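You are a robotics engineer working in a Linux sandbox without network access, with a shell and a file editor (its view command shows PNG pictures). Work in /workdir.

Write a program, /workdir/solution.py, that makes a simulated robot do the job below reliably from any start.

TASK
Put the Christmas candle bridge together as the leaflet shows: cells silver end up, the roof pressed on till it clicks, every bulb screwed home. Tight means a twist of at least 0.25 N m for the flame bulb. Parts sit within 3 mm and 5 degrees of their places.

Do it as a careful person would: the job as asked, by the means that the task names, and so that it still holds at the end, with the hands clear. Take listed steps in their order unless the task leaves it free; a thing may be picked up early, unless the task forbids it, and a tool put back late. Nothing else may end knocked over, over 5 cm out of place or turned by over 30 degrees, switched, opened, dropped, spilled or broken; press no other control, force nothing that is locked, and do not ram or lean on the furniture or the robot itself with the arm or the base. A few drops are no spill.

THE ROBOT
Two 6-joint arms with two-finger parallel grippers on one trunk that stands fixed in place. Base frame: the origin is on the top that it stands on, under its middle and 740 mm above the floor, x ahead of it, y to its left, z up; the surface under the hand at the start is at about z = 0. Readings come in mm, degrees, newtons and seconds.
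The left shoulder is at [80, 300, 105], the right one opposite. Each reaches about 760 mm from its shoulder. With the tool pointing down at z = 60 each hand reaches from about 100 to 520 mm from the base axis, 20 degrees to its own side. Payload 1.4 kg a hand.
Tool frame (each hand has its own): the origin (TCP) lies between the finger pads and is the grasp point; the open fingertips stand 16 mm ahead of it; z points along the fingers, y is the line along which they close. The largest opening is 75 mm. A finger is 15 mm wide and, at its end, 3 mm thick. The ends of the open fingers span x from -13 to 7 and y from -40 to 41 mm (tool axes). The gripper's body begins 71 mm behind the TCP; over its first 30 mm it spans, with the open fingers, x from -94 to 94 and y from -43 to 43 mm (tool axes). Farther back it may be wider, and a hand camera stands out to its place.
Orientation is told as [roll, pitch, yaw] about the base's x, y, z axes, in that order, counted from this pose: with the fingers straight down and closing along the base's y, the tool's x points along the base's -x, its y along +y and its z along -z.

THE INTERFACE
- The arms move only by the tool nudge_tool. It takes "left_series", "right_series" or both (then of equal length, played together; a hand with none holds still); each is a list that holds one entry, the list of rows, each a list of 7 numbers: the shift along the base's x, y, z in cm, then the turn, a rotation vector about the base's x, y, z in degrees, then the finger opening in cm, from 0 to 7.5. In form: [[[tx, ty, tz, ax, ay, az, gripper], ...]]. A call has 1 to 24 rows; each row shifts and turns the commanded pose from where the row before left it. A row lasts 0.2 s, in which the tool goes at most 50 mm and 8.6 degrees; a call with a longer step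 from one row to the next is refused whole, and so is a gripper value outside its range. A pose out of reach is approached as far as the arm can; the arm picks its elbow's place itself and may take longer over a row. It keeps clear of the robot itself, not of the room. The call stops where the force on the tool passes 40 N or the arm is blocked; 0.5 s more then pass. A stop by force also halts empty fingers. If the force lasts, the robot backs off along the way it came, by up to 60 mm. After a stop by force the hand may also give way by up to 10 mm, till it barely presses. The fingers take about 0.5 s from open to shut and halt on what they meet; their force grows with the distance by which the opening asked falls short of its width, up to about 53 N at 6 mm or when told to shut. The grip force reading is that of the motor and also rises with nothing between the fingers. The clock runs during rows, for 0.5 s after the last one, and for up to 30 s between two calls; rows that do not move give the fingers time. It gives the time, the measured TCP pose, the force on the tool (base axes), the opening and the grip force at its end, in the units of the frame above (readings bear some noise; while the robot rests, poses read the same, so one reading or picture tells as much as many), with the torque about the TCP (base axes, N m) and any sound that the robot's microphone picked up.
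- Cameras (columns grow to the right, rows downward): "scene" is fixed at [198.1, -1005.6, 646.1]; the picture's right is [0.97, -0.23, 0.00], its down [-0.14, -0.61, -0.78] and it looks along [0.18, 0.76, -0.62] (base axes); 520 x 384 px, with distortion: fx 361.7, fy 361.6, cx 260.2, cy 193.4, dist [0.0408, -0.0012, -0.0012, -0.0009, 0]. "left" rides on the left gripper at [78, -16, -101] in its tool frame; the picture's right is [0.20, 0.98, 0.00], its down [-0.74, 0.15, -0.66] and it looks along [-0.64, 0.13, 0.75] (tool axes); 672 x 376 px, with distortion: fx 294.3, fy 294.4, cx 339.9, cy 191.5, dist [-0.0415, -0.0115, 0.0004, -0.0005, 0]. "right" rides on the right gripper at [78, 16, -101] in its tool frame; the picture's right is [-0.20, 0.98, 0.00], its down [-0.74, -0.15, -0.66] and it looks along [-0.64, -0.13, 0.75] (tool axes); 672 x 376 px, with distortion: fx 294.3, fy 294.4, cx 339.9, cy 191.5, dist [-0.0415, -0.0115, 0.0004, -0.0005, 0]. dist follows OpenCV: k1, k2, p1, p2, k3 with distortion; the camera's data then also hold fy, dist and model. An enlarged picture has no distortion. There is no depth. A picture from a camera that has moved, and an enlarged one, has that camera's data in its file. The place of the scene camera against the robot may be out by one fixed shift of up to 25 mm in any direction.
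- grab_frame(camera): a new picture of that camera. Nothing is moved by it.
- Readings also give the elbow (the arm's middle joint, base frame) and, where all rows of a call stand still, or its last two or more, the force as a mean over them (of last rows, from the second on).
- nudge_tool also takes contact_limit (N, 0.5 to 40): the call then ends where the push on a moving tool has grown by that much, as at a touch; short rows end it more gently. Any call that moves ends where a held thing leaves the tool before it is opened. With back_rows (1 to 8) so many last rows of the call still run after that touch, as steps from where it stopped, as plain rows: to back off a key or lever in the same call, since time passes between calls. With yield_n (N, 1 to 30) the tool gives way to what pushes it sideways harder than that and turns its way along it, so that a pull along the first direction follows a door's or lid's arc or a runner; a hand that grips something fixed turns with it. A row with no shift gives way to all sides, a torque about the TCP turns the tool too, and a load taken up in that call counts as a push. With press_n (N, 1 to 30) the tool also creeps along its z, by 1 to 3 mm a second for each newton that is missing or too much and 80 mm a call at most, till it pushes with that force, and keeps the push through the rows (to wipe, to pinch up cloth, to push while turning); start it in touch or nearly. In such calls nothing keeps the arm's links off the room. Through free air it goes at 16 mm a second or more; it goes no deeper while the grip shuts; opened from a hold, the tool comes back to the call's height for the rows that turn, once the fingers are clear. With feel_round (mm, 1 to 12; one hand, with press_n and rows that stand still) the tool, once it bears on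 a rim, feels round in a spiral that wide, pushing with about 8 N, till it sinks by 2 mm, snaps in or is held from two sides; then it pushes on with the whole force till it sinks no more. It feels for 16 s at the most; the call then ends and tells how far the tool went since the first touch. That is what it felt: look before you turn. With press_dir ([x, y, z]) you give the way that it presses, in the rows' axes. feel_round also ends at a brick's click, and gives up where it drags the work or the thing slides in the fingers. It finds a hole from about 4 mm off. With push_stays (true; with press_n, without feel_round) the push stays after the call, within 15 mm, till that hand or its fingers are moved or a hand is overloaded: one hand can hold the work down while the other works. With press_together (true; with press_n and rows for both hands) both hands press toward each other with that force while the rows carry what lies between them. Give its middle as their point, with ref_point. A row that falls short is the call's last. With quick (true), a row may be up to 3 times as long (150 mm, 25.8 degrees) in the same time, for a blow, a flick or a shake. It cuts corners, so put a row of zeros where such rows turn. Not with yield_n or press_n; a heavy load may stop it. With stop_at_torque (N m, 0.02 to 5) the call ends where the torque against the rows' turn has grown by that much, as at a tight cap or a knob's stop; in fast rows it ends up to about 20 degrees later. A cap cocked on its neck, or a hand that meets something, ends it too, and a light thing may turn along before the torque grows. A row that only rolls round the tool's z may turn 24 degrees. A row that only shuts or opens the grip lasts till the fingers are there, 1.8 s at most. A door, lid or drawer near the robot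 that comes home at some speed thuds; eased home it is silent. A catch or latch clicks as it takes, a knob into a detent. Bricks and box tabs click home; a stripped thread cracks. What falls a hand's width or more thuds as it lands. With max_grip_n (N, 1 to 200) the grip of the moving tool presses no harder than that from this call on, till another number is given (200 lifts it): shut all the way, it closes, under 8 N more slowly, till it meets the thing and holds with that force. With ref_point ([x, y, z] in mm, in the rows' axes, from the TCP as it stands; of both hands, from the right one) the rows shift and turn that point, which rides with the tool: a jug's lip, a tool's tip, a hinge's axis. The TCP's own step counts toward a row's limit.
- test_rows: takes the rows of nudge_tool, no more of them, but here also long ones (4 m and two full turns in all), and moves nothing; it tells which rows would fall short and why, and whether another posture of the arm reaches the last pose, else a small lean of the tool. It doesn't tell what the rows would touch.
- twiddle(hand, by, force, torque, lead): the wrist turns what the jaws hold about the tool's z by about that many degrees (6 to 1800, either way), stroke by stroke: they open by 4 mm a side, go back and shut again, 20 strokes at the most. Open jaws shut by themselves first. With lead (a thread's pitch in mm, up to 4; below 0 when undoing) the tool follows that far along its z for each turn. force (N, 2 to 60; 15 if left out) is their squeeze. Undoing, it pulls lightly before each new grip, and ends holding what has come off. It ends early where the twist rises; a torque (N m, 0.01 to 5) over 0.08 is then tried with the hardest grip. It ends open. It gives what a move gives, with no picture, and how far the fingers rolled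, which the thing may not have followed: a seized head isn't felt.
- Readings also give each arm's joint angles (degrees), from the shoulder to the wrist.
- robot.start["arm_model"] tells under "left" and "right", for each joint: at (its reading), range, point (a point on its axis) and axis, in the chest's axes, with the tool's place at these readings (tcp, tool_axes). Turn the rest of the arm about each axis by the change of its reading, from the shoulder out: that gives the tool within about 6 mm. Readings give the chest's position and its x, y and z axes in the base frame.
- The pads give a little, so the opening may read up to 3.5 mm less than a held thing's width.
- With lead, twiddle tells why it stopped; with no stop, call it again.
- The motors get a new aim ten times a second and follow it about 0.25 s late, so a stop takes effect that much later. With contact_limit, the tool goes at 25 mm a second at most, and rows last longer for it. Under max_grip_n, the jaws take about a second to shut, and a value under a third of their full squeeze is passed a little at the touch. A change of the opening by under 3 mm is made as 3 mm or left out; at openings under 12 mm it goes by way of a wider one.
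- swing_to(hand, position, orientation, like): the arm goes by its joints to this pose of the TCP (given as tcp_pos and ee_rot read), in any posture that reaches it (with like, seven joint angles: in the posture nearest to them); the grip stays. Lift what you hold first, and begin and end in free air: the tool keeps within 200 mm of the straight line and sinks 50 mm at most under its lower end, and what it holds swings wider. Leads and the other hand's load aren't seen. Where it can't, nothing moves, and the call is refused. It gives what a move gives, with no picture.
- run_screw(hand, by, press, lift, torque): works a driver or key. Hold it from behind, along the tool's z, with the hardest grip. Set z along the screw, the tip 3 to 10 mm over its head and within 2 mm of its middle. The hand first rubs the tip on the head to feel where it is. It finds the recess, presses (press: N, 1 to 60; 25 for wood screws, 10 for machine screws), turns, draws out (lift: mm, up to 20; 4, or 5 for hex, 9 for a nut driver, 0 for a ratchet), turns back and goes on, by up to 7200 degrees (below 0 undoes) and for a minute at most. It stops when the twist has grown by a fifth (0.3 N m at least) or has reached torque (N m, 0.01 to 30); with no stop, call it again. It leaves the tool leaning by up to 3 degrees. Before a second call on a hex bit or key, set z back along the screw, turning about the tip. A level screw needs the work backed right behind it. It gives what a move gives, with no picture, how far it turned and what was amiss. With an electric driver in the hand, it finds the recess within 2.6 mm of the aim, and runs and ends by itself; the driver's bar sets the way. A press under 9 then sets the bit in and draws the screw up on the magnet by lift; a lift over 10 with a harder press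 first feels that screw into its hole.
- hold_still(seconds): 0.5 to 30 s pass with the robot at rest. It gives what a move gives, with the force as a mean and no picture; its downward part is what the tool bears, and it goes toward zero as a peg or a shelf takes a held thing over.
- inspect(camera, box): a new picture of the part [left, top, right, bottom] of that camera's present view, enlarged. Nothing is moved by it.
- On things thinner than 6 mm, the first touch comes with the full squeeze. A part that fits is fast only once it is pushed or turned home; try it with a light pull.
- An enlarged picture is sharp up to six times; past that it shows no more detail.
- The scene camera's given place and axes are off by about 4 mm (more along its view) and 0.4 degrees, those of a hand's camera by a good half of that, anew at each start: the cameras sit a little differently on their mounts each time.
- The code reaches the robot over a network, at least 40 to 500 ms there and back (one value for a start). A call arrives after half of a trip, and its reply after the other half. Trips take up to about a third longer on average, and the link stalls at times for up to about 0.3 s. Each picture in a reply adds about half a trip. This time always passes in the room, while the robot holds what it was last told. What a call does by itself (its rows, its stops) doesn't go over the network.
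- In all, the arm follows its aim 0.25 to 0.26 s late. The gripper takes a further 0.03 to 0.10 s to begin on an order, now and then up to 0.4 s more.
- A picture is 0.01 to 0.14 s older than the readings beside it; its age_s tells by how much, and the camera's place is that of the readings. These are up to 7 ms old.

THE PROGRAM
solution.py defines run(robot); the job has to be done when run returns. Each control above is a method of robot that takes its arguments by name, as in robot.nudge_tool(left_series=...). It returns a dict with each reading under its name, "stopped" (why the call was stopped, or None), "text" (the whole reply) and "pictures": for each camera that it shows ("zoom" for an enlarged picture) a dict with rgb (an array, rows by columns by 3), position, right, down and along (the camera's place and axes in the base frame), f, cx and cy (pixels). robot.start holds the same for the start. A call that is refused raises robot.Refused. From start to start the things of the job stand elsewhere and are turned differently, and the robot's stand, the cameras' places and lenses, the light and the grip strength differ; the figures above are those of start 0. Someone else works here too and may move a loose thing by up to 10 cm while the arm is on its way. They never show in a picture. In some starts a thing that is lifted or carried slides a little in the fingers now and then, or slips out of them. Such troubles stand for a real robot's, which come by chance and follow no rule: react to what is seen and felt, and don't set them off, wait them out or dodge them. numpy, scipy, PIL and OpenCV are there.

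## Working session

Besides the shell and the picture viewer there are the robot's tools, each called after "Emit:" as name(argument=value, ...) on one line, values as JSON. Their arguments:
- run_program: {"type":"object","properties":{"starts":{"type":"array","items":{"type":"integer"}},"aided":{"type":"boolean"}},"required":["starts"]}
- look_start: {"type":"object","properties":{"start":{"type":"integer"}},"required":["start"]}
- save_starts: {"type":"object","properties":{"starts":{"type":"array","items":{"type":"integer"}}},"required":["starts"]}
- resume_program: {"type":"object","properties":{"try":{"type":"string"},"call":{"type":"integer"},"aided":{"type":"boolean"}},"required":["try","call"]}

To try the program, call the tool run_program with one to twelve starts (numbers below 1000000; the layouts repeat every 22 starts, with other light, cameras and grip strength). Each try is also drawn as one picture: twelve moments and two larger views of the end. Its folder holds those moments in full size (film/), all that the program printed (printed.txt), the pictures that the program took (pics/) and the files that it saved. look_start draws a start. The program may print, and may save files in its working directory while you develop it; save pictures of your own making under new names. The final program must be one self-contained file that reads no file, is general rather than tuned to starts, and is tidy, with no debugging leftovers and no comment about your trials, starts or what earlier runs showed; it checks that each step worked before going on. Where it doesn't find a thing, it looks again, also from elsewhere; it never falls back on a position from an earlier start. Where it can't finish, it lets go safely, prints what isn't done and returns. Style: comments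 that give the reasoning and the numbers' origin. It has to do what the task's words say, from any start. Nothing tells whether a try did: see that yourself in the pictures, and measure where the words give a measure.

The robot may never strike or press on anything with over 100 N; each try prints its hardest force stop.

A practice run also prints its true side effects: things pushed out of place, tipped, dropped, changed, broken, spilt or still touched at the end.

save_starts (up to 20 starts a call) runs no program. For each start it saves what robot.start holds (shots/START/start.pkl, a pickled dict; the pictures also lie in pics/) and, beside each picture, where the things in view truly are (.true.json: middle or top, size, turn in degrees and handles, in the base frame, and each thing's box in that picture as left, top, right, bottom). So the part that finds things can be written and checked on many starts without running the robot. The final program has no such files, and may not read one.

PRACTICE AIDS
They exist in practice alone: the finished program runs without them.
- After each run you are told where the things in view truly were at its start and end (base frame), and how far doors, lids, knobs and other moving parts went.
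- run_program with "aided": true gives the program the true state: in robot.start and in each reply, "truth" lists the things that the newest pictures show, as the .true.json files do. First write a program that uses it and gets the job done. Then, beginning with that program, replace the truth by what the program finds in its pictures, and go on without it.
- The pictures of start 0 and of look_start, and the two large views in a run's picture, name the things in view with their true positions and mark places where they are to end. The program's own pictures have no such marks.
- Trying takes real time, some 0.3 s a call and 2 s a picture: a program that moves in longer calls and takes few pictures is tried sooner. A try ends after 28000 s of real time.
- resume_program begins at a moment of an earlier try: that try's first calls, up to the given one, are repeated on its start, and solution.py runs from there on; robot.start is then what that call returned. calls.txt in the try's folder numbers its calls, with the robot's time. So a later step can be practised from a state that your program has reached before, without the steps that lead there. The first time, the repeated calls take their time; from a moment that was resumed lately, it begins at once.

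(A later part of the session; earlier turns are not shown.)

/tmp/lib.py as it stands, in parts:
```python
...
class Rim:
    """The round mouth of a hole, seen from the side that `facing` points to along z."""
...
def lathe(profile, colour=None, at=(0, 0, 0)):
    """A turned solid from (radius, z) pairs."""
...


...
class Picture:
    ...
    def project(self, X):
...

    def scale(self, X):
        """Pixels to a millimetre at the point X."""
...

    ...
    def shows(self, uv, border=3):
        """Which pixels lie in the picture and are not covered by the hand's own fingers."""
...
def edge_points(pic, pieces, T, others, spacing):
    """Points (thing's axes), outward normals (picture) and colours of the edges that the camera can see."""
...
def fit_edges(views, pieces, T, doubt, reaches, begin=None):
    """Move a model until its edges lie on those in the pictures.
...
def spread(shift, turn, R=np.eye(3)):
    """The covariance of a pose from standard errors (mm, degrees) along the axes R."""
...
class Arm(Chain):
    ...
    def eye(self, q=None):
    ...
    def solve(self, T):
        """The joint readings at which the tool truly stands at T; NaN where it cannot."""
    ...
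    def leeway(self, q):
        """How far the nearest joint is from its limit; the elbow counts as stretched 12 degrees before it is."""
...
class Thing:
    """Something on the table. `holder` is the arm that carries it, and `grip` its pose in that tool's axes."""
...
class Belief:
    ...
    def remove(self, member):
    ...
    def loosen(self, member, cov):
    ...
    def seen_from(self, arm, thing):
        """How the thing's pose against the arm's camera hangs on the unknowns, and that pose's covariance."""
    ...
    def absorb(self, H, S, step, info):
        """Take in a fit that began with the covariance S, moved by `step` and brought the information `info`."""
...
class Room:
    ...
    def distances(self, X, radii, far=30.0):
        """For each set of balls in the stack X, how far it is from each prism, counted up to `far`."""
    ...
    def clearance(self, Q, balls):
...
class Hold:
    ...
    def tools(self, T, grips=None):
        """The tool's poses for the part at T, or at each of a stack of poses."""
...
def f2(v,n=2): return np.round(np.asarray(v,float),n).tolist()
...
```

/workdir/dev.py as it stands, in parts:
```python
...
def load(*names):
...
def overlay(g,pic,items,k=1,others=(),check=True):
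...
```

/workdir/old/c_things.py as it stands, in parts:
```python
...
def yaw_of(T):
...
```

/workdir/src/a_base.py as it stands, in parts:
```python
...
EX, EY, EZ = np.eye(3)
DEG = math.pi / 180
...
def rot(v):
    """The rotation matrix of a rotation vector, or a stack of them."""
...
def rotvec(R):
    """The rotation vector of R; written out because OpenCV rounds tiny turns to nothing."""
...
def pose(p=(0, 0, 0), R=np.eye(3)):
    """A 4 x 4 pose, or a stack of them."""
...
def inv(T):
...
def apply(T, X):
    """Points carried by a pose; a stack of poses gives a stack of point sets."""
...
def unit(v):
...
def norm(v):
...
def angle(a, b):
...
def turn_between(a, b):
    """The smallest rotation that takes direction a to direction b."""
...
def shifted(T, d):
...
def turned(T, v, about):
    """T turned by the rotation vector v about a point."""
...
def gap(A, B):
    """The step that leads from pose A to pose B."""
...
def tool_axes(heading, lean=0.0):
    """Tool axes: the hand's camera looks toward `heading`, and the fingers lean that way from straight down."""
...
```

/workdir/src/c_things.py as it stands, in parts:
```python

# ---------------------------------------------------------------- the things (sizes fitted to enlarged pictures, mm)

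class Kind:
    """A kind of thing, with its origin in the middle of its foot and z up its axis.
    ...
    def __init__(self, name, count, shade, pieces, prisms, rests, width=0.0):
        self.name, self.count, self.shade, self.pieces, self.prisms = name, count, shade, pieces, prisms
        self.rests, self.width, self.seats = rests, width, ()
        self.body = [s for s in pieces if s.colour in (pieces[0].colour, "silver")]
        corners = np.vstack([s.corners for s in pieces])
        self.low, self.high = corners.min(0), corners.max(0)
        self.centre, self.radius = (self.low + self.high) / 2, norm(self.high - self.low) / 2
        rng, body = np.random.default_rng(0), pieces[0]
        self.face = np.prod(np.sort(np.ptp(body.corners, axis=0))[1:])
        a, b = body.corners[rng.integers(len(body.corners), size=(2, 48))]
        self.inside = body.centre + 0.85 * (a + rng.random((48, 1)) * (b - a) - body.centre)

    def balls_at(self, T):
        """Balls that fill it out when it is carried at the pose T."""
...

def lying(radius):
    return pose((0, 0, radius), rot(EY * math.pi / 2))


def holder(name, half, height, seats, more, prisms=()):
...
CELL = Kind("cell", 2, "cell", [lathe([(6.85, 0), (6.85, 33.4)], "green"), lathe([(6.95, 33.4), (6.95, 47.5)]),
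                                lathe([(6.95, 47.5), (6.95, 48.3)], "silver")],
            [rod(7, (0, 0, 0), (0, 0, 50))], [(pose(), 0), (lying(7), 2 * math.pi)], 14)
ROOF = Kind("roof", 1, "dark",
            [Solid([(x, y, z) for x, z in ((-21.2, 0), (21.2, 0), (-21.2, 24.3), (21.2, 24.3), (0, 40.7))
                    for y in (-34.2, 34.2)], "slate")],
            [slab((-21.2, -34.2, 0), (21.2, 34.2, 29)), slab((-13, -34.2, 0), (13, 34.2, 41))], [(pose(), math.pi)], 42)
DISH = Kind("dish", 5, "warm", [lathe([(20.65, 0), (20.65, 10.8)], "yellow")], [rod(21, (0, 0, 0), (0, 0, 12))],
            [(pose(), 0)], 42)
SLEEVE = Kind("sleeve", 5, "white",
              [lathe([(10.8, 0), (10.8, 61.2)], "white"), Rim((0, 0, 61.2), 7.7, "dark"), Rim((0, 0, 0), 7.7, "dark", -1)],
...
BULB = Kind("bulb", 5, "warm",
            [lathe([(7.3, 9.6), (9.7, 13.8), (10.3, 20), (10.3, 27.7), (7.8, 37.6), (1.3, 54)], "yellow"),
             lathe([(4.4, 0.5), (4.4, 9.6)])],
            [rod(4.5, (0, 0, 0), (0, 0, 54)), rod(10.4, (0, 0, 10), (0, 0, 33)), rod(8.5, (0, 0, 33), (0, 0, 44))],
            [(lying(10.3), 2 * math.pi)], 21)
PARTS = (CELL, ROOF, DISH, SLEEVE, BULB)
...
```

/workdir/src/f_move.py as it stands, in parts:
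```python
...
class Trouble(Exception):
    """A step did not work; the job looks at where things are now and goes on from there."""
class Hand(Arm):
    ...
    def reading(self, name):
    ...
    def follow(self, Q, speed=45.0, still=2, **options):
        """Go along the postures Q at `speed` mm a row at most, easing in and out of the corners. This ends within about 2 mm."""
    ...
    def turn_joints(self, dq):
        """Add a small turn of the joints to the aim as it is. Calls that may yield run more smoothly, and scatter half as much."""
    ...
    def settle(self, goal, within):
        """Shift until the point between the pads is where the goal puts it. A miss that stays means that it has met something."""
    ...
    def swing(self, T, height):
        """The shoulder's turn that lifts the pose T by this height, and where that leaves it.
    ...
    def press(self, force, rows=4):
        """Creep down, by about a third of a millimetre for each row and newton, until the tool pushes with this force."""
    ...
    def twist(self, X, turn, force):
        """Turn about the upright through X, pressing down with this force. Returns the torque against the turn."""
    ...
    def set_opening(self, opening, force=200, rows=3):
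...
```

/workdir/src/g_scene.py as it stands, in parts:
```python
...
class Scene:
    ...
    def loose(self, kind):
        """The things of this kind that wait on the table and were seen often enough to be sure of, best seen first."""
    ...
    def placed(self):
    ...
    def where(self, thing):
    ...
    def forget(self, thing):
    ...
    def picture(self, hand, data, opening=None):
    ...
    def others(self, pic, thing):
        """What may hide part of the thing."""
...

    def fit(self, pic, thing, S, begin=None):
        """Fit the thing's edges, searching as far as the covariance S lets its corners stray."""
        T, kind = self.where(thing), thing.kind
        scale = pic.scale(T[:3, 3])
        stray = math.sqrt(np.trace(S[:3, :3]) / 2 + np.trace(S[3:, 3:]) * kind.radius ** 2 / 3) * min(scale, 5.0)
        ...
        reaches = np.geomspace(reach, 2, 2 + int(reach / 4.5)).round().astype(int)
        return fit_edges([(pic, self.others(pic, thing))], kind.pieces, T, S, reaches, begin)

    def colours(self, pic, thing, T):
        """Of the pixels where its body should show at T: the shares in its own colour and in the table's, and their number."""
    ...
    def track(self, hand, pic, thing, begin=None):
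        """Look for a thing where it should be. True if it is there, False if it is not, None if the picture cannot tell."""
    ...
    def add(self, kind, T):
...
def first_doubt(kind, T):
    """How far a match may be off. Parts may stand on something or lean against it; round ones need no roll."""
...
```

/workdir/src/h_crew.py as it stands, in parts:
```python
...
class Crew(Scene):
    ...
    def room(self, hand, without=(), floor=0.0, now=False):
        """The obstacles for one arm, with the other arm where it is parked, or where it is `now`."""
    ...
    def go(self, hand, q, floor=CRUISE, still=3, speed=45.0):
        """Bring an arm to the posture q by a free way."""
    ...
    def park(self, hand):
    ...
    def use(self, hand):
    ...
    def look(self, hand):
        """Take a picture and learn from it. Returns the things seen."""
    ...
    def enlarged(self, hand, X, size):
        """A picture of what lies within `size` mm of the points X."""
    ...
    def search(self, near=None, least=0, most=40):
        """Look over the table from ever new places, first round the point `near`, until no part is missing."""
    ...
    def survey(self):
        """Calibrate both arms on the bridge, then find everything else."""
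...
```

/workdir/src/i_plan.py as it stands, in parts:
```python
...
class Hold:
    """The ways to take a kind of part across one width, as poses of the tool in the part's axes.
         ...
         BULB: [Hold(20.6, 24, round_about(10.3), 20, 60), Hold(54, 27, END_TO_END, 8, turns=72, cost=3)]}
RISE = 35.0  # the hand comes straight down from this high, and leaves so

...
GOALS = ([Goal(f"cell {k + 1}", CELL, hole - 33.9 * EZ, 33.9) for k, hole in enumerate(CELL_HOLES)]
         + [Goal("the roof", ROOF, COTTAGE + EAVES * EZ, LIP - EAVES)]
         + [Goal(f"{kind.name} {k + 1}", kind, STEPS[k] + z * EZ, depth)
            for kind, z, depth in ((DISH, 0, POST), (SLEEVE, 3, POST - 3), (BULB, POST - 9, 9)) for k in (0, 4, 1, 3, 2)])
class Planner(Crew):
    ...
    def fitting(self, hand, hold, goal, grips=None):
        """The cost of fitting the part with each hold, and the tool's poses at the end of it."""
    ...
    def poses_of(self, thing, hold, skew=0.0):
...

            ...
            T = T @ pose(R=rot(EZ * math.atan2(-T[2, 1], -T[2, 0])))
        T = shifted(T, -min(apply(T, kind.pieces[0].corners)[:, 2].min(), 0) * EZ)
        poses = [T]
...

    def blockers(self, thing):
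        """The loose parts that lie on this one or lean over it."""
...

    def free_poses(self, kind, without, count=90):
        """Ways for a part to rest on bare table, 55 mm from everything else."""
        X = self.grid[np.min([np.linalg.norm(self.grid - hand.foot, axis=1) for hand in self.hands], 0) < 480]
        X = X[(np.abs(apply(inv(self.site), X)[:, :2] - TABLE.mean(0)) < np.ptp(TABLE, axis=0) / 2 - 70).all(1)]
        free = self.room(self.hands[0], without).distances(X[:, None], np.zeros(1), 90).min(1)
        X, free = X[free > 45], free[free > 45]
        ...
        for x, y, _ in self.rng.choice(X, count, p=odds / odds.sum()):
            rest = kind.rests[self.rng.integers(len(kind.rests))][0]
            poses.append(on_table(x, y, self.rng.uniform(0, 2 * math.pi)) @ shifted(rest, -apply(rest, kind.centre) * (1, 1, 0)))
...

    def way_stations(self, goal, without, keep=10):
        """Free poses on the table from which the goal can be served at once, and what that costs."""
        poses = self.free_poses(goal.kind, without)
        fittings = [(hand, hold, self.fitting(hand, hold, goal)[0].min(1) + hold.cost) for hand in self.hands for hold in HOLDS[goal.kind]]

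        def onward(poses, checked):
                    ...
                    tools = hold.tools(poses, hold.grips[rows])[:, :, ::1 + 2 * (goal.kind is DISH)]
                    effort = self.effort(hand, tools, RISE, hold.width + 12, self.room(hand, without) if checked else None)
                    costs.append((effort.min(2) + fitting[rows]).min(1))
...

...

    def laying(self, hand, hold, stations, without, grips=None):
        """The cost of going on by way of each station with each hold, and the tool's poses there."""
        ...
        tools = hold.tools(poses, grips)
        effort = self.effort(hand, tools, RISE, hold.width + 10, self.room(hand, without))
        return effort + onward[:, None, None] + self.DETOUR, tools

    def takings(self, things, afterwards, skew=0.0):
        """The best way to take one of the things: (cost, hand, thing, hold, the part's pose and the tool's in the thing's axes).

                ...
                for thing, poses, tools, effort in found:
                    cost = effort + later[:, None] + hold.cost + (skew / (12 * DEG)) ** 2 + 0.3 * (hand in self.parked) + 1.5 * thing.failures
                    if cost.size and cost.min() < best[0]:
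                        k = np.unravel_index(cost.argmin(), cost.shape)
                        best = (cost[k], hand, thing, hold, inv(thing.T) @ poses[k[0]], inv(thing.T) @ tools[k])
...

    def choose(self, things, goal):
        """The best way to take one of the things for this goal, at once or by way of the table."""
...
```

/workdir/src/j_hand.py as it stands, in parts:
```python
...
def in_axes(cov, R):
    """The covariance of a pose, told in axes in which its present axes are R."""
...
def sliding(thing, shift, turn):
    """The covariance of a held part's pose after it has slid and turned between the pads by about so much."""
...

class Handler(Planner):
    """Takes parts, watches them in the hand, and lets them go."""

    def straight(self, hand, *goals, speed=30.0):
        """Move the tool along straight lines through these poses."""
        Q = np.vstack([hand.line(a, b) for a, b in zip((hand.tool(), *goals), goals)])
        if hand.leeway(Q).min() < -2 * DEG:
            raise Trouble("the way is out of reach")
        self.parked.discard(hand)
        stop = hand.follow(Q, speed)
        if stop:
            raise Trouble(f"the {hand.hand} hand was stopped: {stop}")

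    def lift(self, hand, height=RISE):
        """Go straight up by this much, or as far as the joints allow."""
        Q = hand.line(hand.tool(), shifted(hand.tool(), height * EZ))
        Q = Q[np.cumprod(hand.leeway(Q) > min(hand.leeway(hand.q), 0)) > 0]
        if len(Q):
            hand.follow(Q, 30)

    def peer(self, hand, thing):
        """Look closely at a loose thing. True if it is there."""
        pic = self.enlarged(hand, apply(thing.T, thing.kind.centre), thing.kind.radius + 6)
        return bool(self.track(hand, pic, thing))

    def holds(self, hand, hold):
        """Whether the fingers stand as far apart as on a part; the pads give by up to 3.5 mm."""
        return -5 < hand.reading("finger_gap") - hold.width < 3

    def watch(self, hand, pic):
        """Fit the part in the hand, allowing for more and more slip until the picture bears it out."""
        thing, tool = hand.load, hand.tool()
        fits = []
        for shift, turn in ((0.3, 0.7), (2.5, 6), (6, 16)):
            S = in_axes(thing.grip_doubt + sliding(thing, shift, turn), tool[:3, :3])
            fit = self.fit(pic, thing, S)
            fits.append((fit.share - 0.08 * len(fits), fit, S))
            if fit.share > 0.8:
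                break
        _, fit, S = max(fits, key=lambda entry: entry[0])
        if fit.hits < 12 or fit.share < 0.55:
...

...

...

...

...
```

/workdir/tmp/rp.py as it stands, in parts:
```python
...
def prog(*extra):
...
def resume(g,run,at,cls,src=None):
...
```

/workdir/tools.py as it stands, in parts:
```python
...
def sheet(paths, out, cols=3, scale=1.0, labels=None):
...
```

```bash
cd /workdir && cat > tmp/t5.py <<'EOF'
from rp import *
g=prog(); globals().update({k:v for k,v in g.items() if k[0]!='_'})
TOP=Kind("dish",5,"warm",[Rim((0,0,10.8),20.65,"yellow"),lathe([(20.65, 0), (20.65, 10.8)])],[],[])
ims=[]
for f in sorted(glob.glob('/workdir/runs/02[34]*/d*_done.jpg')):
    run=f.split('/')[-2]; n=int(f.split('/')[-1][1:5])
    if not os.path.exists(f'/workdir/runs/{run}/state{n}.pkl'): continue
    c=resume(g,run,n,'Fitter'); D=c.robot.robot.D; name,k,r,_=D['log'][n-1]
    hand=[h for h in c.hands if h.hand==k['camera']][0]; hand.note_picture=lambda p:None
    pic=c.picture(hand,r['pictures']['zoom'])
    t=min(c.placed(),key=lambda t:norm(pic.project(apply(c.where(t),t.kind.centre))-(336,188))-30*PARTS.index(t.kind))
    T=c.where(t); S=spread((0.7,0.7,3),(2,2,0.01))
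    fit=c.fit(pic,t,S); out=f'{run} {n} {t.kind.name} {fit.hits}/{fit.total} {f2((inv(T)@fit.T)[:3,3],1)} col {f2(c.colours(pic,t,T))}'
    if t.kind is DISH:
        fit=fit_edges([(pic,c.others(pic,t))],TOP.pieces,T,S,(8,4,2)); out+=f' top {fit.hits}/{fit.total} {f2((inv(T)@fit.T)[:3,3],1)}'
        cv2.imwrite(f'/tmp/dry/o{len(ims)}.png',overlay(g,pic,[(TOP.pieces,fit.T)],1,c.others(pic,t))); ims.append(f'/tmp/dry/o{len(ims)}.png')
    if t.kind is CELL and len(ims)<9 and n<110:
        cv2.imwrite(f'/tmp/dry/o{len(ims)}.png',overlay(g,pic,[(CELL.pieces,fit.T)],1,c.others(pic,t))); ims.append(f'/tmp/dry/o{len(ims)}.png')
    print(out)
os.system('cd /workdir; python3 tools.py /tmp/sheet.png 3 0.7 '+' '.join(ims[:9]))
EOF
./py tmp/t5.py
```

```text
023_start0 99 cell 44/51 [-0.1, 0.2, -2.2] col [0.95, 0.0, 3410.0]
023_start0 152 cell 45/51 [-0.2, -0.2, -1.8] col [1.0, 0.0, 3150.0]
023_start0 206 roof 148/172 [0.1, -0.3, 1.1] col [0.93, 0.05, 29850.0]
023_start0 244 dish 122/128 [-0.8, 0.1, 1.5] col [1.0, 0.0, 21375.0] top 89/115 [0.4, 0.2, -1.0]
023_start0 327 dish 61/102 [0.3, 0.0, 1.0] col [0.93, 0.0, 18422.0] top 79/102 [0.2, -0.2, 0.8]
023_start0 406 dish 91/123 [-0.3, 0.1, 0.9] col [0.92, 0.0, 20172.0] top 85/107 [0.3, -0.0, -0.1]
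023_start0 437 sleeve 110/113 [0.2, -0.2, 0.3] col [0.95, 0.0, 9546.0]
023_start0 461 sleeve 105/108 [-0.6, 0.4, -0.1] col [0.97, 0.01, 8520.0]
023_start13 100 cell 46/52 [-0.2, -0.1, -2.5] col [1.0, 0.0, 3660.0]
023_start13 150 cell 48/52 [-0.5, 0.2, -1.0] col [1.0, 0.0, 3402.0]
023_start13 206 roof 124/151 [0.0, -0.2, 0.8] col [0.91, 0.04, 27900.0]
023_start13 263 dish 114/120 [-0.0, 0.5, 1.4] col [0.93, 0.0, 17050.0] top 108/108 [-0.2, 0.9, 1.6]
023_start13 299 dish 80/126 [0.4, 0.5, -0.6] col [0.95, 0.0, 21402.0] top 79/113 [0.3, -0.4, -0.2]
023_start13 362 dish 87/115 [0.2, -0.2, 0.2] col [0.94, 0.0, 17856.0] top 83/100 [0.5, -0.2, -0.2]
023_start13 395 sleeve 107/109 [-0.5, 0.6, 0.1] col [0.94, 0.01, 9000.0]
023_start13 446 sleeve 101/124 [-0.1, 0.1, 1.3] col [0.21, 0.0, 16768.0]
023_start14 183 cell 42/50 [0.2, 0.2, -2.6] col [1.0, 0.0, 3168.0]
023_start14 240 cell 41/48 [0.4, 0.1, -2.6] col [1.0, 0.0, 2880.0]
023_start14 303 roof 141/155 [0.4, -0.4, 1.0] col [0.96, 0.13, 28800.0]
023_start14 324 dish 107/127 [-0.3, -0.0, 1.8] col [0.94, 0.0, 20768.0] top 91/117 [0.7, 0.0, -0.3]
023_start14 380 dish 113/122 [0.5, 0.1, 1.1] col [0.91, 0.0, 18012.0] top 110/110 [0.4, 0.4, 1.2]
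023_start14 437 dish 101/112 [-0.1, -0.7, 1.9] col [0.84, 0.0, 22008.0] top 86/111 [0.3, -0.2, 0.5]
023_start14 476 sleeve 94/97 [0.3, 0.5, 0.2] col [0.97, 0.0, 6726.0]
023_start14 529 sleeve 110/112 [-0.0, -0.1, 0.5] col [0.98, 0.0, 9102.0]
023_start5 108 cell 44/51 [0.1, 0.1, -2.0] col [1.0, 0.0, 3465.0]
023_start5 155 cell 49/52 [-0.4, 0.3, -1.0] col [1.0, 0.0, 3480.0]
023_start5 219 roof 157/175 [-0.2, 0.3, 1.1] col [0.99, 0.31, 30450.0]
024_start0 234 cell 14/58 [0.1, 0.1, 3.8] col [1.0, 0.0, 2541.0]
024_start0 263 dish 77/118 [0.7, 0.1, 0.4] col [0.92, 0.0, 18819.0] top 79/103 [0.3, -0.4, 0.3]
024_start0 297 sleeve 130/134 [-0.1, 0.2, -0.3] col [0.96, 0.0, 15872.0]
024_start5 320 cell 46/50 [-0.1, -0.0, -2.4] col [1.0, 0.0, 3315.0]
024_start5 350 dish 57/115 [0.8, 0.1, 0.2] col [0.92, 0.0, 18876.0] top 78/105 [0.4, -0.5, 0.5]
024_start5 372 sleeve 133/133 [-0.6, -0.6, -0.1] col [0.93, 0.02, 15500.0]
024_start6 251 dish 114/118 [0.2, 0.1, 1.2] col [0.88, 0.0, 17880.0] top 104/104 [0.1, 0.5, 1.2]
024_start6 277 sleeve 121/134 [-0.4, -0.2, -0.3] col [0.98, 0.0, 15624.0]
```

View /tmp/sheet.png

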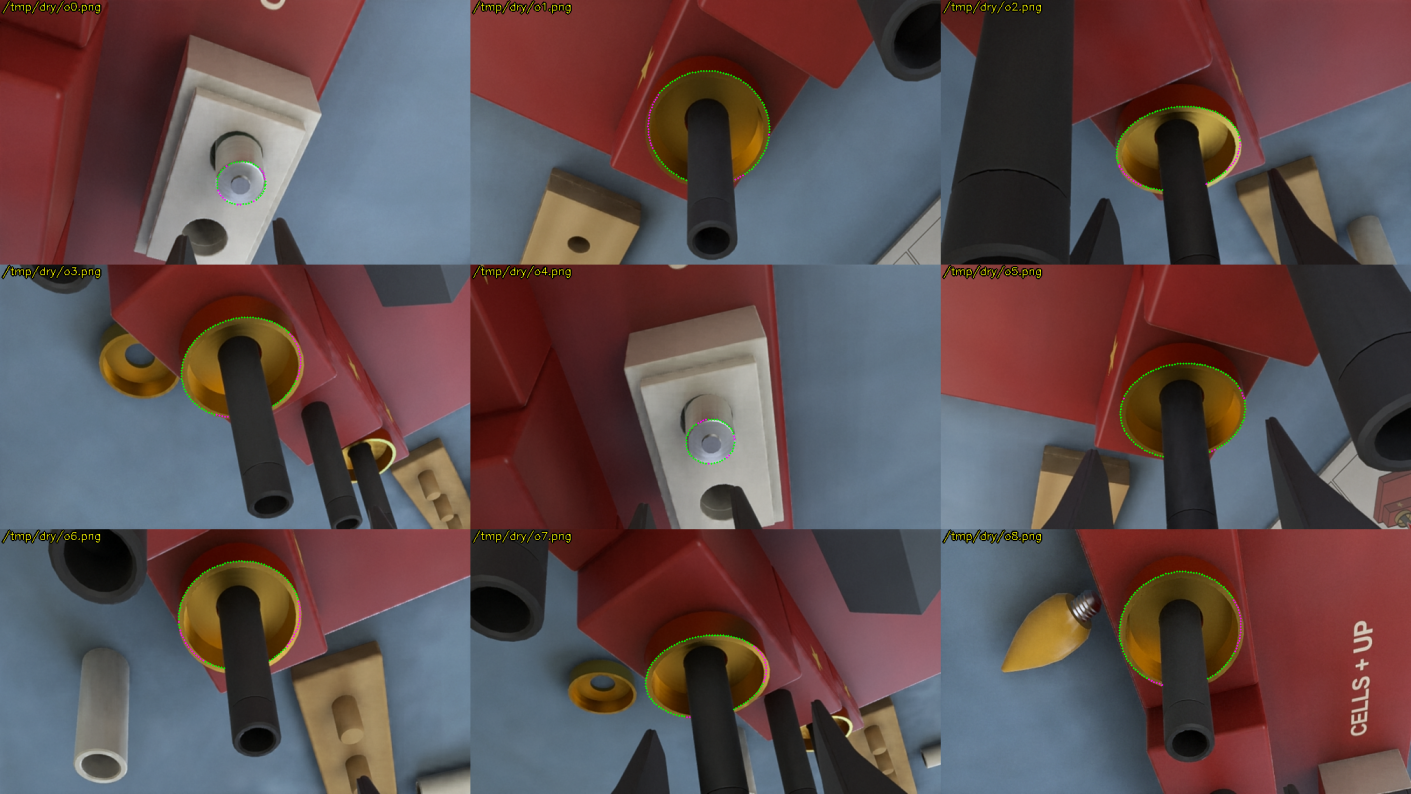

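```bash
cd /workdir && python3 - <<'EOF'
def sub(path, a, b):
    s=open(path).read(); assert s.count(a)==1,(path,a,s.count(a)); open(path,'w').write(s.replace(a,b))
f='src/c_things.py'
sub(f,'self.rests, self.width, self.seats = rests, width, ()','self.rests, self.width, self.seats, self.on_bridge = rests, width, (), pieces')
sub(f,'''SLEEVE = Kind(''','''DISH.on_bridge = [lathe([(20.65, 0), (20.65, 10.8)]), Rim((0, 0, 10.8), 20.65, "yellow")]  # there its wall mirrors the red
SLEEVE = Kind(''')
f='src/g_scene.py'
sub(f,'def fit(self, pic, thing, S, begin=None):','def fit(self, pic, thing, S, begin=None, pieces=None):')
sub(f,'kind.pieces, T, S, reaches, begin)','pieces or kind.pieces, T, S, reaches, begin)')
f='src/i_plan.py'
sub(f,'''RISE = 35.0''','''SCREWING = Hold(20.6, 24, [(tool_axes(0.0, lean * DEG), (0.5, 0, 9)) for lean in np.arange(0, 46, 5.0)], 25)
RISE = 35.0''')
sub(f,'''    def free_poses(self, kind, without, count=90):
        """Ways for a part to rest on bare table, 55 mm from everything else."""''','''    def free_poses(self, kind, rests, count=90):
        """Ways for a part to lie on bare table in one of these rests, 45 mm from everything else."""''')
sub(f,'self.room(self.hands[0], without).distances','self.room(self.hands[0]).distances')
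sub(f,'rest = kind.rests[self.rng.integers(len(kind.rests))][0]','rest = rests[self.rng.integers(len(rests))]')
sub(f,'''    def way_stations(self, goal, without, keep=10):''','''    def way_stations(self, goal, keep=10):''')
sub(f,'poses = self.free_poses(goal.kind, without)','poses = self.free_poses(goal.kind, [rest for rest, _ in goal.kind.rests])')
sub(f,'self.room(hand, without) if checked else None','self.room(hand) if checked else None')
sub(f,'def laying(self, hand, hold, stations, without, grips=None):','def laying(self, hand, hold, stations, grips):')
sub(f,'hold.width + 10, self.room(hand, without))','hold.width + 10, self.room(hand))')
sub(f,'''                    cost = effort + later[:, None] + hold.cost + (skew / (12 * DEG)) ** 2 + 0.3 * (hand in self.parked) + 1.5 * thing.failures
''','''                    cost = effort + later[:, None] + hold.cost + (skew / (12 * DEG)) ** 2 + 0.3 * (hand in self.parked)
                    cost += thing.failures * self.rng.uniform(1, 4, cost.shape)  # so that what failed is tried another way
''')
s=open(f).read(); s=s[:s.index('    def choose(self')]+'''    def choose(self, things, goal, at_once=True):
        """The best way to take one of the things for this goal, at once or by way of the table; and the stations weighed."""
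        best, stations = (np.inf,), None
        if at_once:
            best = self.takings(things, lambda hand, hold, rows: self.fitting(hand, hold, goal, hold.grips[rows])[0].min(1))
        for skew in np.radians([0, 12, 22, 32]):
            if best[0] < self.DETOUR + 2 + (skew / (12 * DEG)) ** 2:
                break
            stations = stations or self.way_stations(goal)
            other = self.takings(things, lambda hand, hold, rows: self.laying(hand, hold, stations, hold.grips[rows])[0]
                                 .min((0, 2), initial=np.inf), skew)
            best = min(best, other, key=lambda plan: plan[0])
        return best, stations

    def strokes(self, bulb, rise):
        """How to turn a bulb that stands in its socket: the hand, the row of SCREWING, its first column and the stroke's angle.

        Over the higher posts the fingers cannot point straight down, so the leaning hand goes round the bulb."""
        best = (np.inf,)
        for hand in self.hands:
            effort = worst = self.effort(hand, SCREWING.tools(self.where(bulb)), rise, SCREWING.width + 10, self.room(hand, [bulb]))
            for count in range(1, 16):
                worst = np.maximum(worst, np.roll(effort, count, 1))
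                cost = 0.5 * worst + 40 / count + 0.3 * np.arange(len(effort))[:, None] + (hand in self.parked)
                cost += bulb.failures * self.rng.random(cost.shape)
                if cost.min() < best[0]:
                    best = (cost.min(), hand, *np.unravel_index(cost.argmin(), cost.shape), count * 10 * DEG)
        if len(best) == 1:
            raise Trouble("neither hand can turn the bulb")
        return best[1:]
'''
open(f,'w').write(s)

f='src/j_hand.py'
s=open(f).read(); s=s[:s.index('class Handler')]+'''class Handler(Planner):
    """Takes parts, watches them in the hand, and lets them go."""

    def straight(self, hand, *goals):
        """Move the tool along straight lines through these poses."""
        Q = np.vstack([hand.line(a, b) for a, b in zip((hand.tool(), *goals), goals)])
        if hand.leeway(Q).min() < min(hand.leeway(hand.q), 0):
            raise Trouble("the way is out of reach")
        self.parked.discard(hand)
        stop = hand.follow(Q, 30)
        if stop:
            raise Trouble(f"the {hand.hand} hand was stopped: {stop}")

    def lift(self, hand, height=RISE):
        """Go straight up by this much, or as far as the joints allow."""
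        Q = hand.line(hand.tool(), shifted(hand.tool(), height * EZ), 3)
        Q = Q[np.cumprod(hand.leeway(Q) > min(hand.leeway(hand.q), 0.7 * DEG)) > 0]
        if len(Q):
            hand.follow(Q, 30)

    def close_up(self, hand, thing):
        return self.enlarged(hand, apply(self.where(thing), thing.kind.centre), thing.kind.radius + 6)

    def peer(self, hand, thing):
        """Look closely at a loose thing. True if it is there."""
        return bool(self.track(hand, self.close_up(hand, thing), thing))

    def holds(self, hand, hold):
        """Whether the fingers stand as far apart as on a part; the pads give by up to 3.5 mm."""
        return -5 < hand.reading("finger_gap") - hold.width < 3

    def without_bridge(self, pic):
        """The picture with the edges of the bridge and its parts struck out, lest a held part's edges be fitted to them."""
        view = copy.copy(pic)
        view.covered = pic.covered.copy()
        radius = max(2, round(0.6 * pic.scale(pic.T[:3, 3] + 150 * pic.T[:3, 2])))
        for thing in [self.bridge, *self.placed()]:
            for u, v in edge_points(pic, thing.kind.on_bridge, self.where(thing), self.others(pic, thing), radius)[1]:
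                cv2.circle(view.covered, (round(u), round(v)), radius, 1, -1)
        return view

    def watch(self, hand, pic):
        """Fit the part in the hand; it is taken to have slid only if the picture bears that out clearly. True if it was found."""
        thing, tool, pic = hand.load, hand.tool(), self.without_bridge(pic)
        best = None
        for k, (shift, turn) in enumerate(((0.15, 0.4), (2.5, 6), (6, 16))):
            if k < 2 or best[0].share < 0.8:
                S = in_axes(thing.grip_doubt + sliding(thing, shift, turn), tool[:3, :3])
                fit = self.fit(pic, thing, S)
                if best is None or fit.share > best[0].share + 0.08 and fit.hits > best[0].hits + 5:
                    best = fit, S
        fit, S = best
        if fit.hits < 12 or fit.share < 0.55:
            return False
        thing.grip = inv(tool) @ fit.T
        thing.grip_doubt = in_axes(np.linalg.inv(np.linalg.inv(S) + fit.info), tool[:3, :3].T)
        return True

    def check_load(self, hand):
        if hand.reading("finger_gap") < 3:
            raise Trouble(f"the {hand.load.kind.name} has left the fingers")

    def take(self, hand, thing, hold, part, tool):
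        """Pick a thing up; `part` and `tool` are the poses, in its axes, that it and the tool have once the fingers are shut."""
        self.use(hand)
        skew = angle(part[:3, 2] * np.sign(part[2, 2]), EZ) if thing.kind is not ROOF else abs(yaw_of(part))
        hand.opening = min(hold.width + 12 + 25 * skew, 75)
        before = thing.T
        self.go(hand, hand.solve(shifted(before @ tool, RISE * EZ)))
        seen = thing in self.look(hand)
        if thing not in self.things or not (self.peer(hand, thing) or seen) or norm(gap(before, thing.T)[:3]) > 8:
            raise Trouble(f"the {thing.kind.name} is not where it was")
        above, around = (shifted(thing.T @ tool, z * EZ) for z in (RISE, 1))
        if not self.room(hand, [thing]).clearance(hand.line(above, around), hand.balls()).min() > -0.3:
            raise Trouble(f"the way down to the {thing.kind.name} is not free")
        self.straight(hand, above, around)
        self.peer(hand, thing)
        hand.settle(thing.T @ tool, 1.2)
        hand.set_opening(0, hold.force)
        if not self.holds(hand, hold):
            self.belief.loosen(thing, 0.02 * first_doubt(thing.kind, thing.T))
            raise Trouble(f"the fingers did not close on the {thing.kind.name}")
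        grip = inv(hand.tool()) @ thing.T @ part
        # The pads bring the part to their middle and turn it until it lies along them.
        point = apply(grip, hold.point)
        if hold.liked is not None:
            line = grip[:3, :3] @ (inv(part) @ tool)[:3, 1] if thing.kind is ROOF else EY - grip[:3, 2] * grip[1, 2]
            grip = turned(grip, rotvec(turn_between(unit(line), EY)), point)
        self.belief.remove(thing)
        thing.holder, thing.hold, thing.grip, hand.load = hand, hold, shifted(grip, -point[1] * EY), thing
        thing.grip_doubt = sliding(thing, 1.0, 3)
        self.lift(hand)
        self.check_load(hand)
        if not self.watch(hand, self.close_up(hand, thing)):
            raise Trouble(f"the {thing.kind.name} does not sit in the fingers as it should")

    def set_free(self, thing, T, shift, turn):
        """The thing is loose again, at about T."""
        if thing.holder:
            thing.holder.load = None
        thing.T, thing.holder, thing.place, thing.misses = T, None, None, 0
        self.belief.add(thing, spread(shift, (turn, turn, turn if thing.kind is ROOF else 0.01), T[:3, :3]))

    def lay(self, hand, tool):
        """Put the part down on the table, where the tool has about this pose."""
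        thing = hand.load
        self.go(hand, hand.solve(shifted(tool, RISE * EZ)))
        self.check_load(hand)
        self.look(hand)
        margin = 4 if self.watch(hand, self.close_up(hand, thing)) else 20
        balls = thing.kind.balls_at(tool @ thing.grip)
        if self.room(hand).distances(balls[None, :, :3], balls[:, 3]).min() < 5:
            raise Trouble("the spot is no longer free")
        self.straight(hand, shifted(tool, (margin - lowest(thing.kind, tool @ thing.grip)) * EZ))
        hand.press(3, 4 if margin == 4 else 24)
        hand.set_opening(min(hand.reading("finger_gap") + 11, 75))
        self.set_free(thing, self.where(thing), 2.5, 4)
        self.lift(hand)
        self.look(hand)

    def put_aside(self, hand):
        """Put the part down on any free spot: in one of its rests if the hand can do that, else tilted as it is."""
        thing = hand.load
        T = self.where(thing)
        poses = self.free_poses(thing.kind, [rest for rest, _ in thing.kind.rests] + [shifted(T, -lowest(thing.kind, T) * EZ)])
        tilted = np.min([np.abs(poses[:, 2, 2] - rest[2, 2]) for rest, _ in thing.kind.rests], 0) > 1e-6
        far = np.linalg.norm(poses[:, :3, 3] - T[:3, 3], axis=1) / 300
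        cost, tools = self.laying(hand, thing.hold, (poses, far + 8 * tilted), inv(thing.grip)[None])
        self.lay(hand, tools[np.unravel_index(cost.argmin(), cost.shape)])
'''
open(f,'w').write(s)
sub('src/c_things.py','''def lying(radius):''','''def lowest(kind, T):
    return min(apply(T, s.corners)[:, 2].min() for s in kind.pieces)


def lying(radius):''')
sub('src/i_plan.py','T = shifted(T, -min(apply(T, kind.pieces[0].corners)[:, 2].min(), 0) * EZ)','T = shifted(T, -min(lowest(kind, T), 0) * EZ)')
EOF
cat > src/k_fit.py <<'EOF'


# ---------------------------------------------------------------- fitting a part to the bridge

class Fitter(Handler):
    """Parts have 0.7 mm of play and a move scatters by half of that, so each is lined up by sight and set down softly."""
    HOVER = 3.5

    def offset(self, hand, goal):
        """The held part's pose in the axes of its place."""
        return inv(self.bridge.T @ goal.place) @ self.where(hand.load)

    def engaged(self, hand, goal):
        """Whether the held part is some way onto or into its seat."""
        x, y, z = self.offset(hand, goal)[:3, 3]
        return math.hypot(x, y) < 5 and z < goal.depth - 2.8

    def jolt(self):
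        """The bridge stands loose, so a touch may have moved it a little."""
        self.belief.loosen(self.bridge, spread((0.7, 0.7, 0), (0, 0, 0.2)))

    def view(self, hand, X, size):
        """An enlarged picture round the points X, fitted to the bridge, so that the arm's errors drop out of what it shows."""
        for again in (False, True):
            pic = self.enlarged(hand, X, size)
            H, S = self.belief.seen_from(hand, self.bridge)
            fit = self.fit(pic, self.bridge, S)
            if fit.hits >= 25 and fit.share >= 0.55:
                self.belief.absorb(H, S, gap(self.bridge.T, fit.T), fit.info)
                pic.T = hand.eye()
                break
            if not again:
                self.belief.loosen(self.bridge, spread((4, 4, 0), (0, 0, 1)))
                if self.bridge not in self.look(hand):
                    raise Trouble("the bridge is not where it was")
        return pic

    def sight(self, hand, goal):
        """Measure the held part and its seat in one picture. True if the part was found."""
        thing = hand.load
        self.check_load(hand)
        X = [apply(self.bridge.T @ goal.place, goal.depth * EZ), apply(self.where(thing), thing.kind.centre)]
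        return self.watch(hand, self.view(hand, X, thing.kind.radius + 2))

    def approach(self, hand, goal):
        """Bring the part over its seat; if it has slid in the fingers on the way, the hand takes another posture."""
        thing = hand.load
        for _ in range(3):
            grip = thing.grip
            cost, tools = self.fitting(hand, thing.hold, goal, inv(grip)[None])
            if not cost.min() < 40:
                break
            self.go(hand, hand.solve(shifted(tools[0, cost[0].argmin()], goal.rise * EZ)))
            self.check_load(hand)
            bridge = self.bridge.T
            self.look(hand)
            if not self.sight(hand, goal):
                break
            slid, pushed = gap(grip, thing.grip), gap(bridge, self.bridge.T)
            if norm(slid[:3]) < 3 and norm(slid[3:]) < 4 * DEG and norm(pushed[:3]) < 8:
                return
        raise Trouble(f"the {thing.kind.name} cannot be fitted as it is held")

    def line_up(self, hand, goal, bias):
        """Bring the part just above its seat: upright, and so that the shoulder's turn lands it within half a millimetre.

        It is taken to be `bias` away from where it looks to be. Returns its pose."""
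        for k in range(9):
            T = shifted(self.where(hand.load), bias)
            mouth = self.bridge.T @ goal.place @ pose(goal.depth * EZ)
            period = math.pi if goal.kind is ROOF else 1e-6
            mouth = mouth @ pose(R=rot(EZ * period * round(yaw_of(inv(mouth) @ T) / period)))
            height = T[2, 3] - mouth[2, 3]
            landing, hover = gap(hand.swing(T, -height)[1], mouth), hand.swing(mouth, self.HOVER)[1]
            upright = norm(landing[3:]) < (1.8 + 0.3 * k) * DEG
            if k == 8 or upright and norm(landing[:2]) < 0.45 + 0.05 * k and 0.5 < height < 2 * self.HOVER:
                return T
            if not upright or norm(gap(T, hover)[:3]) > 10:
                self.straight(hand, hover @ inv(T) @ hand.tool())
            else:
                hand.shift(T[:3, 3], gap(T, hover)[:3])
            self.sight(hand, goal)

    def lower(self, hand, goal, T):
        """Swing the part down from its pose T until it is 4 mm past the seat's mouth, or the hand feels it stand on something."""
        free = hand.reading("ft_force")[2]
        for drop in (T[2, 3] - apply(self.bridge.T @ goal.place, goal.depth * EZ)[2] + 2.5, 2.5, 2.5):
            hand.turn_joints(hand.swing(T, -drop)[0])
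            if self.offset(hand, goal)[2, 3] < goal.depth - 4 or hand.reading("ft_force")[2] > max(free, 0) + 4:
                break
        self.jolt()
        self.sight(hand, goal)

    def thread(self, hand, goal):
        """Bring the held part to its seat, and a few millimetres onto or into it."""
        thing, farther = hand.load, 0.0
        self.approach(hand, goal)
        for k in range(8):
            ray = unit(self.where(thing)[:3, 3] - hand.eye()[:3, 3])
            self.lower(hand, goal, self.line_up(hand, goal, farther * ray + self.rng.normal(size=3) * (0.4, 0.4, 0) * (k > 2)))
            if self.engaged(hand, goal):
                return
            # It stands on the rim, so its height is known, and with that how far along the camera's ray it is.
            height = self.offset(hand, goal)[2, 3] - goal.depth
            farther = np.clip(0.6 * height / -ray[2], -2, 2)
            hand.turn_joints(hand.swing(self.where(thing), 3 + 1.5 * self.HOVER)[0])
            self.sight(hand, goal)
        raise Trouble(f"the {thing.kind.name} does not go in")

    def push_home(self, hand, goal):
        """Push ever harder, up to what the firmest push fit takes, until the part is down or, for the roof, has clicked."""
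        for force in (8, 8, 14, 20, 25, 30):
            if force > 10:
                hand.set_opening(0, 2.2 * force)
            left = self.offset(hand, goal)[2, 3]
            hand.press(force, int(np.clip(3.5 * left / force + 4, 4, 24)))
            self.jolt()
            self.sight(hand, goal)
            if "snap" in hand.heard if goal.kind is ROOF else self.offset(hand, goal)[2, 3] < 1.8:
                break
        if force > 10:
            hand.press(2)  # or the hand would sink as it opens

    def release(self, hand, goal):
        """Let go of the part in its seat, and see how it sits there."""
        thing, height = hand.load, self.offset(hand, goal)[2, 3]
        hand.set_opening(min(thing.hold.width + 8, 75))
        self.set_free(thing, self.where(thing), 2.5, 4)
        self.lift(hand)
        return self.examine(hand, goal, [0, max(height, 0)] if goal.kind is not BULB else [max(height, 0)])

    def examine(self, hand, goal, heights):
        """Look for a part on or in the seat, near these heights over its place. Returns its pose in the place's axes, or None."""
        kind, seat = goal.kind, self.bridge.T @ goal.place
        pic = self.view(hand, apply(seat, kind.centre + np.outer([min(heights), max(heights)], EZ)), kind.radius + 14)
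        things, self.things = self.things, [t for t in self.things if t is not self.parts.get(goal)]
        found, best = None, 0.55
        for height in heights:
            trial = Thing(kind, self.bridge.T @ goal.place @ pose(height * EZ))
            fit = self.fit(pic, trial, spread((0.7, 0.7, 2.5), (3, 3, 1)), pieces=kind.on_bridge)
            if fit.hits >= 20 and fit.share > best and self.colours(pic, trial, fit.T)[0] > 0.5:
                found, best = inv(self.bridge.T @ goal.place) @ fit.T, fit.share + 0.1
        self.things = things
        return found

    def screw(self, goal):
        """Turn a bulb that stands in its socket until it is tight.

        The torque is limited by the grip: the pads slip on the glass at about 0.013 N m for each newton."""
        bulb, rise = self.parts[goal], 22.0
        hand, row, column, stroke = self.strokes(bulb, rise)

        def around(turn=0.0):
            T = self.where(bulb)
            return turned(SCREWING.tools(T)[row, column], -EZ * turn, T[:3, 3])

        def gauge():
            self.jolt()
            found = self.examine(hand, goal, [(inv(goal.place) @ bulb.place)[2, 3]])
            if found is not None:
                bulb.place = shifted(goal.place, found[2, 3] * EZ)
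            return (inv(goal.place) @ bulb.place)[2, 3]

        self.use(hand)
        hand.opening = 42
        self.go(hand, hand.solve(shifted(around(), rise * EZ)))
        self.look(hand)
        gauge()
        self.straight(hand, around())
        force, running, turned_by, parts = SCREWING.force, [0.05], 0.0, math.ceil(stroke / (50 * DEG))
        while turned_by < 5 * 2 * math.pi:
            hand.settle(around(), 1.4)
            hand.set_opening(0, force)
            if not self.holds(hand, SCREWING):
                raise Trouble("the fingers did not close on the bulb")
            axis, torques = apply(hand.tool() @ inv(SCREWING.grips[row]), 0 * EZ), []
            # The joints' friction is in the reading too; the free turns tell how much of it.
            while len(torques) < parts and sum(t > 0.15 for t in torques) < 2:
                torques.append(hand.twist(axis, -stroke / parts, 3) - np.median(running))
            running += [t + np.median(running) for t in torques if t < 0.15]
            turn = stroke * len(torques) / parts
            turned_by += turn
            hand.set_opening(SCREWING.width + 10)
            height = gauge()
            if max(torques) > 0.3:
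                if height > 1.8:
                    raise Trouble("the bulb jams before it is home")
                hand.set_opening(42, rows=1)
                self.lift(hand)
                return
            force += 9 * (sum(t > 0.15 for t in torques) > 1)
            self.straight(hand, *(around(turn * s) for s in np.linspace(1, 0, 16)[1:]))
        raise Trouble("the bulb does not come tight")
EOF
cat > src/l_job.py <<'EOF'


# ---------------------------------------------------------------- the job

class Job(Fitter):
    """Works through the goals. Whatever goes wrong, it frees its hands, looks at how things stand, and goes on from there."""

    def __init__(self, robot):
        super().__init__(robot)
        self.parts, self.done, self.wanted = {}, [], None

    def plan(self, goal):
        """What to take next and how: a part for this goal, or else one that lies on or close beside such a part."""
        if not self.loose(goal.kind):
            self.wants = np.ones(len(self.grid))
            self.search()
        things = [self.parts[goal]] if goal in self.parts else self.loose(goal.kind)
        free = [t for t in things if not self.blockers(t)]
        if free:
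            taking, stations = self.choose(free, goal)
            if taking[0] < np.inf:
                return taking[1:], stations

        def apart(other):
            return min(norm(apply(other.T, other.kind.centre) - apply(t.T, t.kind.centre)) for t in things)

        beside = sorted((t for kind in PARTS for t in self.loose(kind) if things and 0 < apart(t) < 80), key=apart)
        for other in [b for t in things for b in self.blockers(t)] + beside:
            if not self.blockers(other):
                taking, stations = self.choose([other], [g for g in GOALS if g.kind is other.kind][-1], at_once=False)
                if taking[0] < np.inf:
                    return taking[1:], stations
        raise Trouble(f"no {goal.kind.name} can be reached")

    def fetch(self, goal):
        """Take a part so that it can be fitted, by way of the table if need be. Returns the hand that holds it."""
        for _ in range(8):
            (hand, thing, hold, part, tool), stations = self.plan(goal)
            self.wanted = thing
            self.take(hand, thing, hold, part, tool)
            grips = inv(thing.grip)[None]
            at_once = self.fitting(hand, hold, goal, grips)[0].min() if thing.kind is goal.kind else np.inf
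            if self.engaged(hand, goal) or stations is None and at_once < 10:
                return hand
            cost, tools = self.laying(hand, hold, stations or self.way_stations(goal), grips)
            if at_once < cost.min(initial=40):
                return hand
            if cost.min(initial=np.inf) < np.inf:
                self.lay(hand, tools[np.unravel_index(cost.argmin(), cost.shape)])
            else:
                self.put_aside(hand)
        raise Trouble(f"no good hold on a {goal.kind.name}")

    def seat(self, goal, found):
        """Note how the goal's part was found to sit: in its place, as a bulb does that is ready to be turned, or still loose."""
        thing = self.parts[goal]
        self.belief.remove(thing)
        if found is None:
            self.forget(self.parts.pop(goal))
        elif found[2, 3] < (6.5 if goal.kind is BULB else 2.5) and angle(found[:3, 2], EZ) < (10 if goal.kind is BULB else 4.5) * DEG:
            thing.place = shifted(goal.place, found[2, 3] * EZ * (goal.kind is BULB))
        else:
            self.set_free(thing, self.bridge.T @ goal.place @ found, 1.5, 2)
        return thing.place is not None

    def attempt(self, goal):
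        if goal not in self.parts or self.parts[goal].place is None:
            hand = self.fetch(goal)
            hand.heard = ""
            if not self.engaged(hand, goal):
                self.thread(hand, goal)
            if goal.kind is not BULB:
                self.push_home(hand, goal)
            self.parts[goal] = hand.load
            if not self.seat(goal, self.release(hand, goal)):
                raise Trouble(f"{goal.name} does not sit in its place")
        if goal.kind is BULB:
            self.wanted = self.parts[goal]
            self.screw(goal)

    def free(self, hand, goal):
        """Bring a hand up out of the work, and put down what it holds. A part that has left it may have fallen into its seat."""
        thing = hand.load
        if thing and hand.reading("finger_gap") < 3:
            at_seat = thing.kind is goal.kind and norm(self.offset(hand, goal)[:2, 3]) < 15
            hand.load = thing.holder = None
            self.parts[goal] = thing
            self.lift(hand)
            self.seat(goal, self.examine(hand, goal, np.arange(0, goal.depth + 3, 5.0)) if at_seat else None)
        elif thing:
            x, y, z = self.offset(hand, goal)[:3, 3]
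            self.lift(hand, max(goal.rise - z, 10) if math.hypot(x, y) < 15 else RISE)
            self.parts.pop(goal, None)
            self.put_aside(hand)
        else:
            if hand.opening == 0 and hand.reading("finger_gap") > 3:
                hand.set_opening(min(hand.reading("finger_gap") + 11, 75))
            if hand.tool()[2, 3] < 200:
                self.lift(hand)

    def recover(self, goal):
        if self.wanted:
            self.wanted.failures += 1
        for hand in self.hands:
            if hand not in self.parked:
                spot = hand.tool()[:3, 3]
                self.free(hand, goal)
                self.search(spot, least=1)
        if goal in self.parts and self.parts[goal] not in self.things:
            del self.parts[goal]

    def achieve(self, goal):
        troubled = False
        for _ in range(12):
            try:
                if troubled:
                    self.recover(goal)
                self.wanted = None
                if goal.kind is BULB or goal not in self.parts or self.parts[goal].place is None:
                    self.attempt(goal)
                return True
            except (Trouble, self.robot.Refused) as why:
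                print(f"{goal.name}: {why}")
                troubled = True
        return False

    def work(self):
        self.survey()
        for goal in GOALS:
            if not self.achieve(goal):
                break
            self.done.append(goal)

    def leave(self):
        """Put down whatever is held, and take the hands away."""
        for hand in self.hands:
            for _ in range(3):
                with contextlib.suppress(Trouble, self.robot.Refused):
                    if len(self.done) < len(GOALS) and self.grid is not None and hand not in self.parked:
                        self.free(hand, GOALS[len(self.done)])
                    if hand.parking is not None:
                        self.park(hand)
                    break
EOF
cat > src/z_run.txt <<'EOF'


def run(robot):
    job = Job(robot)
    try:
        job.work()
    except (Trouble, robot.Refused) as why:
        print(why)
    job.leave()
    left = [goal.name for goal in GOALS if goal not in job.done]
    print("Not done: " + ", ".join(left) if left else "The candle bridge is put together.")
EOF
```

```text
(no output)
```

```bash
cd /workdir && df -h . | tail -1; du -sh runs runs/024_start5 runs/023_start14; ls runs/024_start5/pics | wc -l; nproc; free -g | head -2; grep -h "press 8\|press 12" runs/023_start*/dev.txt | cut -c1-110 | head -40
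```

```text
/dev/vda        252G  4.1G   78G   5% /
2.4G	runs
222
2
               total        used        free      shared  buff/cache   available
Mem:               3           0           3           0           0           3
[200]   press 12  [0.5, 0.3, -6.2] tilt [-0.1, -2.7] F[0.4, -0.1, 14.0] M[-0.09, 0.08, 0.01] gap 42.8 gf 52.6 
[200]   press 12  [-0.2, 1.5, -8.6] tilt [0.6, 0.6] F[-2.5, -1.2, 16.0] M[0.07, -0.1, 0.06] gap 42.5 gf 54.8  
[297]   press 12  [0.5, 0.4, -7.3] tilt [-1.0, -2.1] F[1.2, 2.8, 9.9] M[-0.19, 0.38, -0.03] gap 42.6 gf 44.3  
[213]   press 12  [-0.3, 1.1, -6.4] tilt [1.2, -0.2] F[-0.2, -2.0, 11.2] M[0.05, -0.3, 0.05] gap 42.4 gf 47.5 
```

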